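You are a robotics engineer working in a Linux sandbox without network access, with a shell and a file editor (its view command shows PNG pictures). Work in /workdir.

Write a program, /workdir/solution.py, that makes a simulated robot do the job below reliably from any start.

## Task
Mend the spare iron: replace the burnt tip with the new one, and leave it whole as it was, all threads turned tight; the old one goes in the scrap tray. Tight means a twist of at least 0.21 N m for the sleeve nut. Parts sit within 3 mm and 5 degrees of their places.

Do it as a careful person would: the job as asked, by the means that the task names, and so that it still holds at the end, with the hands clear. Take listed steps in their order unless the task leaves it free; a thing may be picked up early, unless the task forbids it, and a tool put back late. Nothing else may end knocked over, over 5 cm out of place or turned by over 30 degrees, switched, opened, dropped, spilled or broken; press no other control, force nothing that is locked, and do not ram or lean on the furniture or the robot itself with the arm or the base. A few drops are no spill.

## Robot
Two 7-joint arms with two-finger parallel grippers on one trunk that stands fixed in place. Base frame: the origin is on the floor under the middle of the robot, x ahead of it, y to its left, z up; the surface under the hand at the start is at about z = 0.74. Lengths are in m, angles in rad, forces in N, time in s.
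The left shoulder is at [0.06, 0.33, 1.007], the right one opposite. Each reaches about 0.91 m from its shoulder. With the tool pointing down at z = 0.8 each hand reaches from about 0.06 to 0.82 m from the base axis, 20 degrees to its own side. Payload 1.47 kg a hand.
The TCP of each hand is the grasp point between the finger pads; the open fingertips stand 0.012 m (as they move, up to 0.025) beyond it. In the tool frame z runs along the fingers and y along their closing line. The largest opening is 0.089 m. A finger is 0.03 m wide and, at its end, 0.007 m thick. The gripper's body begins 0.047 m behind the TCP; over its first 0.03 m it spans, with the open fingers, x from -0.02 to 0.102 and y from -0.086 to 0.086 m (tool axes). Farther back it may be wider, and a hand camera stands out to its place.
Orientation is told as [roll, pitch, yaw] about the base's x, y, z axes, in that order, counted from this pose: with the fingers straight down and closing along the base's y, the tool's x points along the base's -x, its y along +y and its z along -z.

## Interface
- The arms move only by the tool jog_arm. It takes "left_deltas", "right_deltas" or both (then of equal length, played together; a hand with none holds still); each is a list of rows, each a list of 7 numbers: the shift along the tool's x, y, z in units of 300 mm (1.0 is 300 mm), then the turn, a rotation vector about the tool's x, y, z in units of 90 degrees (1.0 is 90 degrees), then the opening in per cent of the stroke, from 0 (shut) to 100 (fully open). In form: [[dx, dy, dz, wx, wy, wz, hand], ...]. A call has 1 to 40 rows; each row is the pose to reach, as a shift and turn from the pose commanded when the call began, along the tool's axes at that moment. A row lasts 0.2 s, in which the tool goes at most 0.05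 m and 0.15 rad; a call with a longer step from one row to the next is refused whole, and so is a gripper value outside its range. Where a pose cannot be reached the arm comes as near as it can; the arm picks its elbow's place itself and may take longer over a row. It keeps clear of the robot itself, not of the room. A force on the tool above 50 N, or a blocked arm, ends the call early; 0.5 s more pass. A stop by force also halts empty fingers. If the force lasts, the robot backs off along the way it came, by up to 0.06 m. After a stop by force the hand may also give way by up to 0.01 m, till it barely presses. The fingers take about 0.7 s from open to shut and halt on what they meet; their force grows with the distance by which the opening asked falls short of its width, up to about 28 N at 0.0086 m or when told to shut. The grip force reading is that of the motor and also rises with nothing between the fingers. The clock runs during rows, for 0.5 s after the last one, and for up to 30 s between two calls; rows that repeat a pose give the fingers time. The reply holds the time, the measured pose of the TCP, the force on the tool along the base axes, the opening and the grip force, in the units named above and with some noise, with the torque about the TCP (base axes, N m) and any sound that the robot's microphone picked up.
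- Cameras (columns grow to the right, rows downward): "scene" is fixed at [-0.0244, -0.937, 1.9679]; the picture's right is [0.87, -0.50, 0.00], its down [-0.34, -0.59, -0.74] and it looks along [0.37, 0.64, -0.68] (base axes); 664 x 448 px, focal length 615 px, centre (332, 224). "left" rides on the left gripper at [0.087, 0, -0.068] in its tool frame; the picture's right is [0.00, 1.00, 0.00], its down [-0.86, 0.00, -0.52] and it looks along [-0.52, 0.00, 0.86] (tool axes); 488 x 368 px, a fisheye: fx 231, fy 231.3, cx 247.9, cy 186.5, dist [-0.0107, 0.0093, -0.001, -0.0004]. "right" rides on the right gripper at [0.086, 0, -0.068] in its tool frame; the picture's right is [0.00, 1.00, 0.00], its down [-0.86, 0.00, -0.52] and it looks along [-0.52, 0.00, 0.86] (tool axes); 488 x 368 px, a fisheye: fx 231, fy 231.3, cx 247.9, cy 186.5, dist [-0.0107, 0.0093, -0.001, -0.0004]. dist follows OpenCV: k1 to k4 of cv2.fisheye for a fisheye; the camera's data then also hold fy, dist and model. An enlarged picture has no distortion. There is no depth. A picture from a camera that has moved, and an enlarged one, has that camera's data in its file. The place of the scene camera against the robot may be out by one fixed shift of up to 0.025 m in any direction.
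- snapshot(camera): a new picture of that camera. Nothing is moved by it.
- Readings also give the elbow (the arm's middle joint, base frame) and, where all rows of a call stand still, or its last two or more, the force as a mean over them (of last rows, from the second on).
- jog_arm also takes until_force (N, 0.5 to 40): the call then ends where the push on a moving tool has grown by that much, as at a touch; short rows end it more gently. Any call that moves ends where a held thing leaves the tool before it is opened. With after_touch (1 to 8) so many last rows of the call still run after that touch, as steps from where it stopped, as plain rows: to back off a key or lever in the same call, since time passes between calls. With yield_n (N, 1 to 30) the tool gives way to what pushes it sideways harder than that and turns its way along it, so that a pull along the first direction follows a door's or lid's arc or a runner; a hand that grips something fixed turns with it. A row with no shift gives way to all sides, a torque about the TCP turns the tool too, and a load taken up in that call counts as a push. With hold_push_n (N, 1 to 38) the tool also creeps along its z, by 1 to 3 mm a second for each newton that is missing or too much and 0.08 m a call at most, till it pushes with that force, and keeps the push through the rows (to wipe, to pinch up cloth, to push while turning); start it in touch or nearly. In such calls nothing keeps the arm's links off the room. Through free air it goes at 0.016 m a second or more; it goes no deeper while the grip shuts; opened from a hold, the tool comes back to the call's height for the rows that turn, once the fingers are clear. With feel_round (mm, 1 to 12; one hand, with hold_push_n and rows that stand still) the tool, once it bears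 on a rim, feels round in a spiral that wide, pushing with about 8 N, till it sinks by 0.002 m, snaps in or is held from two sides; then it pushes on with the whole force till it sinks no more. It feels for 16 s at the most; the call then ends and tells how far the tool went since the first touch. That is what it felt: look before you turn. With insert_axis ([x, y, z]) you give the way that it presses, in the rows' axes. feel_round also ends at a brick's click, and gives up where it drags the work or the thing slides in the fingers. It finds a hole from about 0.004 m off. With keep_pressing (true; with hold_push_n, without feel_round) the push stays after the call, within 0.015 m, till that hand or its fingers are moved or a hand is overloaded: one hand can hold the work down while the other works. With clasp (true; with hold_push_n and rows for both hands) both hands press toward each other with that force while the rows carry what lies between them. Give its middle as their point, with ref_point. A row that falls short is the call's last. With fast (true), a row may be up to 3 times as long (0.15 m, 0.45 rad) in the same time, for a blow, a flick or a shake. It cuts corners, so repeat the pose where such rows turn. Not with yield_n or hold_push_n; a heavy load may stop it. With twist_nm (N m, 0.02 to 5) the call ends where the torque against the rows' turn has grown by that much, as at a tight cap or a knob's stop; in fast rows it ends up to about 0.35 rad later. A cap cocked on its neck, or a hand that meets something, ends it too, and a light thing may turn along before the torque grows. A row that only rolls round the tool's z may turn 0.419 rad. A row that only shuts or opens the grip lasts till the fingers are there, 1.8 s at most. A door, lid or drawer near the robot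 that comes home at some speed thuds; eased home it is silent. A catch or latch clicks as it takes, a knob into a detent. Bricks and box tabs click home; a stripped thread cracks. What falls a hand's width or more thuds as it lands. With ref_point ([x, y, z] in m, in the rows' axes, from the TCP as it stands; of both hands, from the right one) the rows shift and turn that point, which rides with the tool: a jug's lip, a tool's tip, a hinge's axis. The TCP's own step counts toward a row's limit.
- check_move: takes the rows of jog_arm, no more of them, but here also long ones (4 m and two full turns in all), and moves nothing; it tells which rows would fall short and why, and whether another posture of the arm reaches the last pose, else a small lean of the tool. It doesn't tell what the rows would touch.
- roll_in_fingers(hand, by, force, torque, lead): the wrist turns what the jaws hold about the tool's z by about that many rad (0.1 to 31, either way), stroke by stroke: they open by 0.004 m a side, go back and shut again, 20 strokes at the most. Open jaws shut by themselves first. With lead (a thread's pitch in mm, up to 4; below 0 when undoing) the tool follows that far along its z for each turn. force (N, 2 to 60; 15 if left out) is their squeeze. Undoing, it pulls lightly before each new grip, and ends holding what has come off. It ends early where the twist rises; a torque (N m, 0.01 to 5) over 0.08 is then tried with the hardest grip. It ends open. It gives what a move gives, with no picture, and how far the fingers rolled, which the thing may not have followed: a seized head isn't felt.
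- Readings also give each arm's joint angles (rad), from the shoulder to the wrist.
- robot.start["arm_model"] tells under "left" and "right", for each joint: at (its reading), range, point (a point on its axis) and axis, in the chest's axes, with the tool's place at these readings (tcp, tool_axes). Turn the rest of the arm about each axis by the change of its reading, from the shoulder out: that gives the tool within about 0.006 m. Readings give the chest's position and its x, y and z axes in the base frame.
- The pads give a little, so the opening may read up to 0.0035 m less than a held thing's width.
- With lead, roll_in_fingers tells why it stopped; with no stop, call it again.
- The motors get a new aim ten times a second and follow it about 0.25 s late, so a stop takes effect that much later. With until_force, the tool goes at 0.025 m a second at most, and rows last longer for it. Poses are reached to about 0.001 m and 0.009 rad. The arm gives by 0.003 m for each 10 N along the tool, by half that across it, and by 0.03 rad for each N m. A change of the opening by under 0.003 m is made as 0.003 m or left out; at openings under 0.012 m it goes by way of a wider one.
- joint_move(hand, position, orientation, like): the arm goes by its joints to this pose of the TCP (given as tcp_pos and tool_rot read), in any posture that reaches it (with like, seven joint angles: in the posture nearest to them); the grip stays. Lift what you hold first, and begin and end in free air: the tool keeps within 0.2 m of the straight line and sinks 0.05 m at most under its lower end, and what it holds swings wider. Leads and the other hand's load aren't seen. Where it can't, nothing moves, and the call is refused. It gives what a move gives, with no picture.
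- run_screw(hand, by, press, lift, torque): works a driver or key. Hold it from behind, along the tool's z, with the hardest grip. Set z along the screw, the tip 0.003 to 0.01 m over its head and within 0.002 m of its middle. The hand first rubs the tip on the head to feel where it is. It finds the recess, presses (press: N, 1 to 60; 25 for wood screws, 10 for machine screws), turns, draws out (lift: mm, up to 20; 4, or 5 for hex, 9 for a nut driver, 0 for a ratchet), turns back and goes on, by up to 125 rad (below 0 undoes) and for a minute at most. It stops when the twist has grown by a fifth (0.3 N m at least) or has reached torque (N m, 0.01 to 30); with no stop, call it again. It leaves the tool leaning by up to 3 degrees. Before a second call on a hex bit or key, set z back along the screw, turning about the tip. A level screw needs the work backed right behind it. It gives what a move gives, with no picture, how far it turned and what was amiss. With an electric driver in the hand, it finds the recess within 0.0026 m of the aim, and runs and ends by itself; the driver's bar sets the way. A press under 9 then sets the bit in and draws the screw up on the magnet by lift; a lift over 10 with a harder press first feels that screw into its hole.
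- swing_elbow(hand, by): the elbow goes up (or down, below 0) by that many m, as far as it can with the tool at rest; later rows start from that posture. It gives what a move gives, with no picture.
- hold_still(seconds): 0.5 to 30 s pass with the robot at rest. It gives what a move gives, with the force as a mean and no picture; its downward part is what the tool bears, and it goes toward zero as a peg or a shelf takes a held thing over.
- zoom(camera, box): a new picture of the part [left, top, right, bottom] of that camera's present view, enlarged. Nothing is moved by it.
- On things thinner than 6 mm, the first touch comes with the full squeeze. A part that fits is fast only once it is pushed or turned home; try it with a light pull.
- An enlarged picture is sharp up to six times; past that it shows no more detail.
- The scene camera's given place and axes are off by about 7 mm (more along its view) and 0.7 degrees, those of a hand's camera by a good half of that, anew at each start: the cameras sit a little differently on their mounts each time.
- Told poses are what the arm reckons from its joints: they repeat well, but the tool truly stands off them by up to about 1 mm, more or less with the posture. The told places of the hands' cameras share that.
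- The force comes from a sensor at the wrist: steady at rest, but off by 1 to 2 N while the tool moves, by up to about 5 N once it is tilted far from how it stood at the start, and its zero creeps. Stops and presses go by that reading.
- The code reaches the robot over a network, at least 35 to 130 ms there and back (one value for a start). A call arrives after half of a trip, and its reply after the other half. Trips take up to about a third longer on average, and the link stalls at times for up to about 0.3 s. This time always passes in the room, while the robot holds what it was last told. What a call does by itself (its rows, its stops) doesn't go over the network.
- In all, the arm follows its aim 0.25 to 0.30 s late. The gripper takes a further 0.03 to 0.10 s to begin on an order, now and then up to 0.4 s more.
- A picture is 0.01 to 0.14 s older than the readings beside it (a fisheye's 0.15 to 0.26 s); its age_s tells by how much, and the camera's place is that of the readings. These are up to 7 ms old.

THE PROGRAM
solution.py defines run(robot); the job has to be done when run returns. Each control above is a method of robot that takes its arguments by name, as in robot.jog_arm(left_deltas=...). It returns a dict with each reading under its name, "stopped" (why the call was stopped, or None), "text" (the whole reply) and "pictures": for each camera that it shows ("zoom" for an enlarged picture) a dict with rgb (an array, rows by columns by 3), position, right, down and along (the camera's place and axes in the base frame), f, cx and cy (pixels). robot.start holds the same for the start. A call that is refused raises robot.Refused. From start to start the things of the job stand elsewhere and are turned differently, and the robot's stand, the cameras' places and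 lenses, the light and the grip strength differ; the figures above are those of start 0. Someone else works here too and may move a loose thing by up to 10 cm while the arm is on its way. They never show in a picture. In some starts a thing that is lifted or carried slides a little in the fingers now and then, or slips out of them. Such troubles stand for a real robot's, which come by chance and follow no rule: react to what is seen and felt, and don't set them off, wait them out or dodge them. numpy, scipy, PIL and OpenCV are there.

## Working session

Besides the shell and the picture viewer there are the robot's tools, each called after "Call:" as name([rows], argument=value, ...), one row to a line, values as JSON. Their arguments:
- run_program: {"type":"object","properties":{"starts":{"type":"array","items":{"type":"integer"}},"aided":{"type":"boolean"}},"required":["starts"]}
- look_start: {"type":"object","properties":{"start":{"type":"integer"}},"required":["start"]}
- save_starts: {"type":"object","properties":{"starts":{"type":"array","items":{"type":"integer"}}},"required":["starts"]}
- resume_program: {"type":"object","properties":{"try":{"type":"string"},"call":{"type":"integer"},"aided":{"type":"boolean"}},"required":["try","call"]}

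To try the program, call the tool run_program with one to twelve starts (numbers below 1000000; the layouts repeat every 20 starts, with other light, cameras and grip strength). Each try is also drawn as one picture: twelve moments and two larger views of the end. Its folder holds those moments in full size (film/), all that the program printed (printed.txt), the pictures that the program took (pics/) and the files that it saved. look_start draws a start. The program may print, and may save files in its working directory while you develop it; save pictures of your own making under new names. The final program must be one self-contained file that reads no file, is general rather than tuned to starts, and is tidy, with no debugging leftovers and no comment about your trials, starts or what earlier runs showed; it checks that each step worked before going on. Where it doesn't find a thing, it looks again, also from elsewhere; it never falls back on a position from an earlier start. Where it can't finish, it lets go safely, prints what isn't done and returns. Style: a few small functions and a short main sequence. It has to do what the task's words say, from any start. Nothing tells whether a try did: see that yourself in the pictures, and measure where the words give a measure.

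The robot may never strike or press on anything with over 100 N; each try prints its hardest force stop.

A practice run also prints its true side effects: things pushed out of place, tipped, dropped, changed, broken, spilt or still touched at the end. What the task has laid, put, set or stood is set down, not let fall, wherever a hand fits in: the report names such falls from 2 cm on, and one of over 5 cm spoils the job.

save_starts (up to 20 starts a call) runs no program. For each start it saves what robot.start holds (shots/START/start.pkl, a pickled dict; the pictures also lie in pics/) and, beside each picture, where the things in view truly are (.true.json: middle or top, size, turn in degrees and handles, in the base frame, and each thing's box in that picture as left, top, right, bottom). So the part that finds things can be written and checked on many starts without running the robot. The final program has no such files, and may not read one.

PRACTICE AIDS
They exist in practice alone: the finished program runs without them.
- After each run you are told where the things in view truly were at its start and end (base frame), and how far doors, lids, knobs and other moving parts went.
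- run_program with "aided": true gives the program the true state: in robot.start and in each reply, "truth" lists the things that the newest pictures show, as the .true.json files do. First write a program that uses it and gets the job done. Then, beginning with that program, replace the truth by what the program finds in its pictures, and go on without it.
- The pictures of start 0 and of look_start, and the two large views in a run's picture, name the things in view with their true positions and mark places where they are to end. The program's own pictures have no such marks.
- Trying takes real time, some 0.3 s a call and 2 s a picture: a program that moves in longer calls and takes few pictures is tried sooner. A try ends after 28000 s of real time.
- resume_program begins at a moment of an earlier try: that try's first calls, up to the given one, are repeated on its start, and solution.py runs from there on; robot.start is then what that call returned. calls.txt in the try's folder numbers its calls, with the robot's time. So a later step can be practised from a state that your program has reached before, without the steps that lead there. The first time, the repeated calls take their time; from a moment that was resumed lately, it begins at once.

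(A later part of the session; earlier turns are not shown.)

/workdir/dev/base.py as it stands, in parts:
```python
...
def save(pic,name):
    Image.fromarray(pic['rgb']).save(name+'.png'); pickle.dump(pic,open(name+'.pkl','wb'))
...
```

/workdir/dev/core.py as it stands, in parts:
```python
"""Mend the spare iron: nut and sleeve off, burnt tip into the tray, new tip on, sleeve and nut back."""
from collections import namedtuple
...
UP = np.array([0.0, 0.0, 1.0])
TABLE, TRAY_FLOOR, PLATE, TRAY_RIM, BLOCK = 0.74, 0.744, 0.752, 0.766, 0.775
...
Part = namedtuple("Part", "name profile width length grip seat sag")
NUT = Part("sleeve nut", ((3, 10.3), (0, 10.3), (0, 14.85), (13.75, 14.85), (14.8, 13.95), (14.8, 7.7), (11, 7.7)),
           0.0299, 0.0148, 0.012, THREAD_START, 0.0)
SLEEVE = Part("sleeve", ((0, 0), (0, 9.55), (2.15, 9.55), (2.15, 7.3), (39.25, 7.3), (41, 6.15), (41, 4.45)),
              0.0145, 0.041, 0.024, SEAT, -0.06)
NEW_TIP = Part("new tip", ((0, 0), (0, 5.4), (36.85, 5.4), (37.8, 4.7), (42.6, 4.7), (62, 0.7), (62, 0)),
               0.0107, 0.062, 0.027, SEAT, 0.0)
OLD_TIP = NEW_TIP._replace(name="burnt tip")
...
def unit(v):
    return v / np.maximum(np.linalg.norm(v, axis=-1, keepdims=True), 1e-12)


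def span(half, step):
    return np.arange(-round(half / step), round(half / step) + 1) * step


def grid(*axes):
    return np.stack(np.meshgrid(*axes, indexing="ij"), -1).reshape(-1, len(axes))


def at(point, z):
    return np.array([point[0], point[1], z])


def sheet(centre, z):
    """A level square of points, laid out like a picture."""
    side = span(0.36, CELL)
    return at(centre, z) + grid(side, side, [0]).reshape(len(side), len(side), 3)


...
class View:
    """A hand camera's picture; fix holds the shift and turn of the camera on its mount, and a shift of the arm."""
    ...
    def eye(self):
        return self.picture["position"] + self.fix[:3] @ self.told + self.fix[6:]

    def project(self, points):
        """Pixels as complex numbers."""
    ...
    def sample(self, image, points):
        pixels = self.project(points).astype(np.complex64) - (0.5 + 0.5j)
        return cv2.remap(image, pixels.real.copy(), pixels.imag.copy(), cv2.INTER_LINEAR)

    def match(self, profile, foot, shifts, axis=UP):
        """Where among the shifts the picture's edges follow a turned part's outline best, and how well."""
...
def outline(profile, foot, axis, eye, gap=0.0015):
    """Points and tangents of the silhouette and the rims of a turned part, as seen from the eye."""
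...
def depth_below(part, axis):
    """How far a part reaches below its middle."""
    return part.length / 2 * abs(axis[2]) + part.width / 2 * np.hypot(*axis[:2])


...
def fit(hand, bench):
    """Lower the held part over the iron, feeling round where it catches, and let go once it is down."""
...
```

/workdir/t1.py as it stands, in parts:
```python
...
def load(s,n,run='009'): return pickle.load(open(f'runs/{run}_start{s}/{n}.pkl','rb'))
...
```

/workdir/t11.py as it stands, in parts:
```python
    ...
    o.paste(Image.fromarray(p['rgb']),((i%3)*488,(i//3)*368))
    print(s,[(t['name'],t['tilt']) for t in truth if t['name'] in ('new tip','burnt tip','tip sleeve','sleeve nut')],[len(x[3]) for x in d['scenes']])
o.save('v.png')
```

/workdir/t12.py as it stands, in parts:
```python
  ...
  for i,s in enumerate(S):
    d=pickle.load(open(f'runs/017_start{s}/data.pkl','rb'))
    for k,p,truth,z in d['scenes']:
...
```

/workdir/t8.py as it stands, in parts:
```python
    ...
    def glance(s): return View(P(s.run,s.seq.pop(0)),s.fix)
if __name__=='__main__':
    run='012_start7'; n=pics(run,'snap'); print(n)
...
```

View /workdir/v.png

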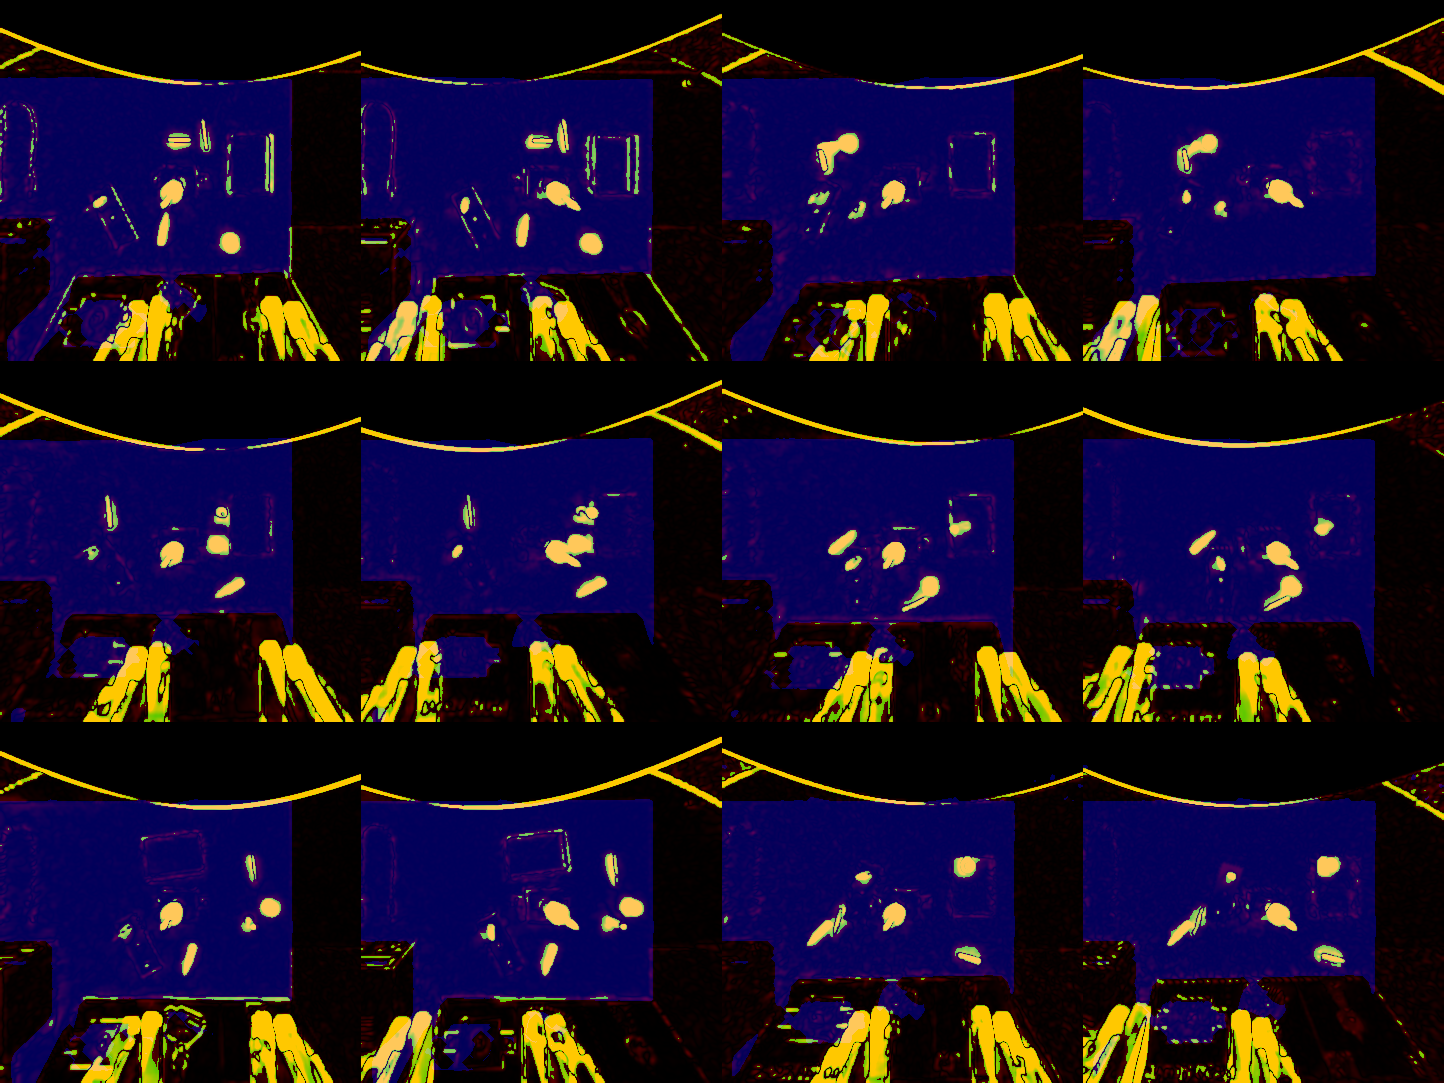

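```bash
cd /workdir && cat > t13.py <<'E'
from t8 import *
import core
from multiprocessing import Pool
S=[14,16,1,3,5,8]
NAME={'new tip':NEW_TIP,'burnt tip':OLD_TIP,'tip sleeve':SLEEVE,'sleeve nut':NUT}
def identify(view, part, point):
    def fits(axes, middle, surface, half, step):
        shifts = grid(span(half, step), span(half, step), [0])
        for axis in axes:
            foot = at(middle, surface + depth_below(part, axis)) - axis * part.length / 2
            foot, score = view.match(part.profile, foot, shifts, axis)
            yield foot, axis, score - (surface - TABLE) * 3
    def lying(headings):
        return [unit(np.array([np.cos(heading), np.sin(heading), part.sag])) for heading in headings]
    found = []
    rough = sorted(fits(lying(np.arange(0, 2 * np.pi, 0.07)), point, TABLE, 0.018, 0.0012), key=lambda fit: -fit[2])
    for foot, axis, _ in rough[:4] + list(fits([UP, -UP] if part.length<0.05 else [UP], point, TABLE, 0.018, 0.0008)):
        axes = [axis] if abs(axis[2]) > 0.9 else lying(np.arctan2(axis[1], axis[0]) + span(0.04, 0.02))
        middle = foot + axis * part.length / 2
        for surface in (TABLE, TRAY_FLOOR, PLATE):
            nearer = middle + (view.eye - middle) * (surface - TABLE) / (view.eye[2] - middle[2])
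            found += fits(axes, nearer, surface, 0.002, 0.0004)
    return max(found, key=lambda fit: fit[2])
def body(part,foot,axis):
    u=unit(np.cross(axis,[0.3,0.5,0.8])); v=np.cross(axis,u); a=np.arange(10)*0.628
    ring=0.4*part.width*(np.outer(np.cos(a),u)+np.outer(np.sin(a),v))
    return foot+np.outer(np.linspace(0.1,0.6,6)*part.length,axis)[:,None]+ring
def job(s):
    out=[]
    d=pickle.load(open(f'runs/017_start{s}/data.pkl','rb'))
    for k,p,truth,z in d['scenes']:
        ov=View(p,d['fix']); cells=sheet(d['iron'],TABLE); mat=np.median(ov.sample(ov.light,cells)[d['floor']],0)
        for pt,zp in z:
            v=View(zp,d['fix'])
            for part in (NUT,SLEEVE,NEW_TIP):
                f,a,sc=identify(v,part,pt); m=f+a*part.length/2
                near=min([t for t in truth if t['name'] in NAME],key=lambda t:np.linalg.norm((t['centre']-m)[:2]))
                e=np.linalg.norm((near['centre']-m)[:2]); ok=NAME[near['name']].width==part.width and e<0.006
                col=np.median(v.sample(v.light,body(part,f,a)),(0,1))-mat
                out.append((s,k,part.name,ok,near['name'],near['tilt'],e,sc,round(np.degrees(np.arccos(a[2]))),m[2]-near['centre'][2],col,len(outline(part.profile,f,a,v.eye)[0]),m))
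    return out
if __name__=='__main__':
    t=time.time()
    R=sum(Pool(2).map(job,S),[]); pickle.dump(R,open('R.pkl','wb')); print(time.time()-t,len(R))
    for r in sorted(R,key=lambda r:(r[2],not r[3],-r[7])):
        if r[3] or r[7]>0.33: print(r[0],r[1],r[2][:8],'OK' if r[3] else '--',r[4][:7],r[5],f'e{r[6]*1000:.0f} s{r[7]:.2f} a{r[8]} dz{r[9]*1000:.0f}',f'L{r[10].mean():.2f} rb{r[10][0]-r[10][2]:.2f} gb{r[10][1]-r[10][2]:.2f} n{r[11]}')
E
OMP_NUM_THREADS=1 python t13.py | paste - - | cut -c1-150
```

```text
223.84899759292603 309	16 1 new tip OK burnt t 0 e2 s0.69 a0 dz0 L-0.62 rb0.31 gb0.04 n115
5 0 new tip OK burnt t 90 e1 s0.63 a90 dz-1 L-0.83 rb0.35 gb0.06 n134	8 0 new tip OK burnt t 90 e0 s0.60 a90 dz-1 L-0.87 rb0.33 gb0.05 n134
16 0 new tip OK burnt t 0 e2 s0.60 a0 dz0 L-0.95 rb0.18 gb0.05 n130	1 0 new tip OK burnt t 90 e1 s0.59 a90 dz-1 L-0.85 rb0.34 gb0.07 n136
1 1 new tip OK burnt t 90 e1 s0.59 a90 dz-1 L-0.83 rb0.34 gb0.06 n128	8 1 new tip OK burnt t 90 e0 s0.57 a90 dz-1 L-0.99 rb0.34 gb0.05 n134
8 1 new tip OK burnt t 90 e0 s0.57 a90 dz-1 L-1.01 rb0.36 gb0.07 n134	3 1 new tip OK burnt t 90 e1 s0.53 a90 dz-1 L-0.86 rb0.32 gb0.06 n126
14 0 new tip OK burnt t 90 e2 s0.53 a90 dz-1 L-0.93 rb0.32 gb0.06 n130	3 0 new tip OK burnt t 90 e1 s0.51 a90 dz-1 L-0.95 rb0.33 gb0.06 n130
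5 1 new tip OK burnt t 90 e1 s0.50 a90 dz-1 L-0.83 rb0.36 gb0.05 n134	16 1 new tip OK new tip 0 e1 s0.50 a0 dz0 L-0.14 rb-0.04 gb-0.01 n134
14 1 new tip OK burnt t 90 e0 s0.50 a90 dz-1 L-0.73 rb0.35 gb0.06 n128	14 1 new tip OK new tip 90 e1 s0.47 a90 dz-1 L0.11 rb0.14 gb0.01 n125
5 1 new tip OK new tip 90 e2 s0.47 a90 dz-1 L-0.01 rb0.16 gb0.01 n136	3 1 new tip OK new tip 90 e1 s0.46 a90 dz-1 L0.06 rb0.22 gb0.04 n125
5 0 new tip OK new tip 90 e3 s0.46 a90 dz3 L0.08 rb0.19 gb0.03 n136	3 0 new tip OK new tip 90 e1 s0.45 a90 dz-1 L0.21 rb0.17 gb0.02 n134
1 1 new tip OK new tip 90 e2 s0.45 a90 dz-1 L-0.07 rb0.14 gb0.02 n125	16 0 new tip OK new tip 0 e0 s0.44 a0 dz0 L-0.07 rb-0.05 gb-0.00 n130
8 1 new tip OK new tip 90 e1 s0.42 a90 dz3 L0.13 rb0.18 gb0.01 n134	14 0 new tip OK new tip 90 e1 s0.42 a90 dz-1 L0.25 rb0.16 gb0.01 n125
8 0 new tip OK new tip 90 e2 s0.42 a90 dz-1 L0.37 rb0.16 gb0.00 n134	1 0 new tip OK new tip 90 e4 s0.39 a90 dz-1 L-0.08 rb0.07 gb0.01 n125
16 1 new tip -- sleeve  0 e3 s0.57 a0 dz24 L-0.20 rb0.12 gb0.00 n115	1 0 new tip -- tip sle 0 e3 s0.54 a0 dz11 L0.10 rb0.11 gb-0.06 n117
8 0 new tip -- new tip 90 e21 s0.42 a90 dz-1 L-0.96 rb0.32 gb0.06 n132	8 0 new tip -- sleeve  0 e3 s0.41 a0 dz20 L-0.18 rb0.73 gb0.07 n145
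1 1 new tip -- new tip 90 e429 s0.41 a90 dz-1 L-1.12 rb0.18 gb0.01 n130	3 1 new tip -- burnt t 90 e402 s0.40 a90 dz-1 L-0.96 rb0.18 gb0.01 n130
16 0 new tip -- tip sle 94 e14 s0.39 a90 dz-3 L0.19 rb0.18 gb0.02 n125	8 1 new tip -- tip sle 94 e19 s0.39 a90 dz-3 L0.23 rb0.21 gb0.03 n132
14 1 new tip -- tip sle 94 e17 s0.38 a90 dz-3 L0.39 rb0.20 gb0.02 n134	3 0 new tip -- new tip 90 e25 s0.37 a90 dz-1 L0.20 rb0.29 gb0.07 n128
3 0 new tip -- tip sle 129 e17 s0.36 a0 dz21 L-0.40 rb0.17 gb-0.01 n140	14 1 new tip -- tip sle 94 e17 s0.36 a90 dz-3 L0.33 rb0.19 gb0.01 n134
14 0 new tip -- tip sle 94 e12 s0.36 a90 dz-3 L0.43 rb0.19 gb0.03 n136	1 1 new tip -- tip sle 0 e19 s0.35 a90 dz-15 L-1.00 rb0.88 gb0.05 n125
14 1 new tip -- new tip 90 e117 s0.35 a90 dz-1 L-0.64 rb0.92 gb0.03 n132	5 0 new tip -- new tip 90 e209 s0.35 a90 dz-1 L-0.83 rb1.15 gb0.06 n128
14 0 new tip -- tip sle 94 e13 s0.34 a90 dz-3 L0.40 rb0.19 gb0.03 n126	14 1 new tip -- new tip 90 e106 s0.33 a90 dz-1 L-0.79 rb0.92 gb0.04 n126
3 1 new tip -- tip sle 129 e23 s0.33 a90 dz-17 L-0.84 rb0.97 gb0.04 n126	14 0 new tip -- new tip 90 e151 s0.33 a90 dz-1 L-0.75 rb1.34 gb0.09 n126
8 1 new tip -- sleeve  0 e24 s0.33 a0 dz20 L-0.66 rb0.89 gb0.05 n130	14 1 new tip -- sleeve  0 e155 s0.33 a90 dz-2 L-0.80 rb1.33 gb0.08 n126
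1 0 sleeve OK tip sle 0 e0 s0.71 a0 dz0 L0.09 rb0.08 gb-0.02 n166	1 1 sleeve OK tip sle 0 e1 s0.61 a0 dz0 L-0.21 rb-0.01 gb-0.00 n170
5 0 sleeve OK tip sle 0 e0 s0.60 a0 dz0 L-0.05 rb0.01 gb-0.00 n170	5 1 sleeve OK tip sle 0 e2 s0.53 a0 dz0 L-0.32 rb-0.02 gb-0.01 n165
8 1 sleeve OK tip sle 94 e3 s0.50 a93 dz4 L0.21 rb0.22 gb0.03 n161	8 0 sleeve OK tip sle 94 e0 s0.49 a93 dz0 L0.42 rb0.22 gb0.04 n157
14 1 sleeve OK tip sle 94 e1 s0.48 a93 dz0 L0.13 rb0.20 gb0.03 n135	14 1 sleeve OK tip sle 94 e2 s0.48 a93 dz0 L0.22 rb0.20 gb0.03 n135
16 0 sleeve OK tip sle 94 e3 s0.40 a93 dz4 L0.14 rb0.16 gb0.02 n139	14 0 sleeve OK tip sle 94 e2 s0.37 a93 dz4 L0.21 rb0.21 gb0.04 n157
16 1 sleeve OK tip sle 94 e2 s0.35 a93 dz4 L0.30 rb0.16 gb0.01 n139	3 0 sleeve OK tip sle 129 e6 s0.31 a93 dz-14 L-0.09 rb0.47 gb-0.02 n139
3 1 sleeve OK tip sle 129 e5 s0.23 a93 dz-14 L-0.51 rb0.82 gb0.02 n133	16 1 sleeve -- sleeve  0 e2 s0.43 a0 dz13 L-0.36 rb0.18 gb0.02 n169
1 0 sleeve -- sleeve  0 e6 s0.43 a93 dz1 L-0.47 rb0.42 gb0.37 n145	8 1 sleeve -- sleeve  0 e14 s0.39 a93 dz-3 L-0.79 rb1.35 gb0.23 n139
14 1 sleeve -- new tip 90 e137 s0.39 a93 dz2 L-0.83 rb1.23 gb0.07 n139	1 0 sleeve -- sleeve  0 e6 s0.39 a93 dz1 L-0.31 rb0.35 gb0.30 n145
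8 0 sleeve -- sleeve  0 e10 s0.37 a180 dz9 L0.12 rb0.82 gb0.40 n82	14 0 sleeve -- sleeve  0 e117 s0.36 a93 dz1 L0.02 rb0.81 gb0.02 n137
5 0 sleeve -- new tip 90 e212 s0.34 a93 dz2 L0.07 rb0.81 gb0.02 n145	5 0 sleeve -- sleeve  180 e16 s0.33 a180 dz24 L-0.31 rb0.50 gb0.47 n110
1 0 sleeve n OK sleeve  0 e0 s0.74 a0 dz0 L0.06 rb1.36 gb0.98 n197	14 0 sleeve n OK sleeve  0 e1 s0.73 a0 dz0 L-0.36 rb1.21 gb0.87 n199
5 1 sleeve n OK sleeve  180 e2 s0.73 a180 dz-1 L-0.59 rb1.34 gb0.97 n154	1 1 sleeve n OK sleeve  0 e1 s0.72 a0 dz0 L-0.33 rb1.13 gb0.76 n199
1 0 sleeve n OK sleeve  0 e0 s0.72 a0 dz0 L0.03 rb1.36 gb0.97 n197	14 1 sleeve n OK sleeve  0 e1 s0.71 a0 dz0 L-0.50 rb1.10 gb0.85 n198
3 1 sleeve n OK sleeve  180 e1 s0.69 a180 dz-1 L-0.51 rb1.39 gb0.93 n152	16 0 sleeve n OK sleeve  0 e2 s0.66 a0 dz0 L-0.15 rb1.35 gb0.96 n199
3 0 sleeve n OK sleeve  180 e2 s0.66 a180 dz3 L-0.16 rb1.34 gb0.96 n152	3 0 sleeve n OK sleeve  180 e3 s0.64 a180 dz3 L-0.16 rb1.34 gb0.95 n152
5 0 sleeve n OK sleeve  180 e1 s0.64 a180 dz-1 L-0.10 rb1.40 gb0.99 n152	5 0 sleeve n OK sleeve  180 e1 s0.64 a180 dz-1 L-0.03 rb1.39 gb0.98 n152
16 1 sleeve n OK sleeve  0 e2 s0.62 a0 dz4 L0.54 rb0.62 gb0.43 n179	8 1 sleeve n OK sleeve  0 e2 s0.62 a0 dz-4 L-0.48 rb1.42 gb0.77 n199
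8 0 sleeve n OK sleeve  0 e1 s0.46 a0 dz-4 L0.59 rb0.79 gb0.64 n197	14 0 sleeve n -- tip sle 94 e6 s0.60 a90 dz7 L0.61 rb0.16 gb0.00 n183
3 1 sleeve n -- burnt t 90 e33 s0.58 a90 dz9 L0.47 rb0.17 gb0.01 n172	14 0 sleeve n -- new tip 90 e71 s0.56 a90 dz9 L0.01 rb0.84 gb0.04 n172
14 1 sleeve n -- tip sle 94 e5 s0.55 a90 dz7 L0.48 rb0.20 gb0.02 n183	14 1 sleeve n -- tip sle 94 e5 s0.54 a90 dz7 L0.35 rb0.20 gb0.03 n183
14 0 sleeve n -- tip sle 94 e6 s0.54 a90 dz7 L0.43 rb0.19 gb0.02 n183	16 1 sleeve n -- tip sle 94 e72 s0.53 a90 dz7 L0.54 rb0.17 gb0.00 n183
3 1 sleeve n -- burnt t 90 e416 s0.53 a90 dz9 L-0.99 rb0.18 gb0.01 n172	8 1 sleeve n -- new tip 90 e128 s0.52 a90 dz9 L0.66 rb0.04 gb-0.04 n109
1 1 sleeve n -- new tip 90 e446 s0.49 a90 dz9 L-1.10 rb0.18 gb0.01 n183	14 0 sleeve n -- new tip 90 e9 s0.49 a90 dz9 L0.05 rb0.06 gb0.00 n172
1 0 sleeve n -- burnt t 90 e247 s0.49 a90 dz9 L0.32 rb0.22 gb0.04 n185	16 1 sleeve n -- tip sle 94 e7 s0.48 a90 dz7 L0.49 rb0.18 gb-0.00 n183
1 1 sleeve n -- new tip 90 e17 s0.47 a90 dz9 L-0.21 rb0.08 gb0.01 n172	14 1 sleeve n -- new tip 90 e121 s0.46 a90 dz9 L-0.43 rb1.02 gb0.05 n172
3 0 sleeve n -- tip sle 129 e22 s0.44 a90 dz-7 L-0.03 rb0.80 gb0.03 n172	14 0 sleeve n -- new tip 90 e110 s0.44 a90 dz9 L0.01 rb0.82 gb0.03 n172
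5 0 sleeve n -- burnt t 90 e18 s0.44 a90 dz9 L-0.09 rb0.01 gb0.01 n172	8 0 sleeve n -- new tip 90 e125 s0.42 a180 dz13 L0.62 rb0.16 gb0.01 n152
8 1 sleeve n -- new tip 90 e17 s0.40 a90 dz9 L0.26 rb0.18 gb0.01 n183	8 1 sleeve n -- new tip 90 e13 s0.40 a90 dz9 L-0.22 rb-0.01 gb0.01 n172
1 0 sleeve n -- sleeve  0 e83 s0.40 a180 dz12 L0.48 rb0.15 gb0.00 n152	8 0 sleeve n -- burnt t 90 e14 s0.40 a90 dz9 L0.04 rb-0.02 gb0.01 n172
3 0 sleeve n -- sleeve  180 e101 s0.39 a180 dz11 L0.45 rb0.16 gb0.01 n152	1 0 sleeve n -- tip sle 0 e23 s0.39 a90 dz-5 L-0.01 rb0.80 gb0.02 n174
1 1 sleeve n -- tip sle 0 e3 s0.39 a90 dz-5 L-0.12 rb0.04 gb-0.00 n183	3 1 sleeve n -- burnt t 90 e22 s0.39 a90 dz9 L0.01 rb-0.02 gb-0.00 n172
5 0 sleeve n -- burnt t 90 e107 s0.38 a180 dz13 L0.54 rb0.14 gb-0.01 n152	8 0 sleeve n -- burnt t 90 e178 s0.37 a90 dz9 L-0.38 rb0.06 gb-0.05 n172
5 1 sleeve n -- tip sle 0 e2 s0.37 a90 dz-5 L-0.23 rb0.06 gb-0.01 n183	16 0 sleeve n -- burnt t 0 e7 s0.37 a90 dz-16 L-0.81 rb0.21 gb0.03 n111
8 1 sleeve n -- sleeve  0 e143 s0.36 a180 dz8 L0.30 rb0.17 gb0.01 n152	16 0 sleeve n -- new tip 0 e81 s0.35 a180 dz-12 L0.54 rb0.16 gb-0.00 n152
8 0 sleeve n -- burnt t 90 e5 s0.34 a90 dz9 L-0.76 rb0.29 gb0.03 n183	5 1 sleeve n -- burnt t 90 e113 s0.34 a90 dz9 L0.23 rb0.15 gb-0.03 n172
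```

```bash
cd /workdir && cat > t14.py <<'E'
from t13 import *
from PIL import Image
ims=[]
for s,name,k in [(14,'tip sleeve',0),(16,'tip sleeve',1),(8,'tip sleeve',0),(1,'new tip',0),(8,'new tip',0),(14,'new tip',0)]:
    d=pickle.load(open(f'runs/017_start{s}/data.pkl','rb')); _,p,truth,z=d['scenes'][k]
    c=np.array([t for t in truth if t['name']==name][0]['centre']); pt,zp=min(z,key=lambda x:np.linalg.norm((x[0]-c)[:2]))
    v=View(zp,d['fix']); part=NAME[name]; f,a,sc=identify(v,part,pt)
    m=v.project(c); x,y=int(m.real),int(m.imag); im=cv2.copyMakeBorder(zp['rgb'],120,120,120,120,0)[y:y+240,x:x+240]; im=cv2.resize(im,None,fx=2,fy=2,interpolation=cv2.INTER_CUBIC)
    for q in v.project(outline(part.profile,f,a,v.eye)[0]): cv2.circle(im,(int((q.real-x+120)*2),int((q.imag-y+120)*2)),1,(255,0,0),-1)
    ims.append(im); print(s,name,sc,(f+a*part.length/2-c).round(4))
Image.fromarray(np.vstack([np.hstack(ims[:3]),np.hstack(ims[3:])])).save('v.png')
E
python t14.py
```

```text
14 tip sleeve 0.36626926 [-0.0009  0.0018  0.0045]
16 tip sleeve 0.35177043 [-0.0017 -0.0016  0.0045]
8 tip sleeve 0.4948987 [ 0.0002 -0.0001  0.0005]
1 new tip 0.38887277 [ 0.0016  0.0038 -0.0007]
8 new tip 0.41903895 [ 0.0004  0.0024 -0.0007]
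14 new tip 0.4193523 [-0.0008  0.     -0.0007]
```

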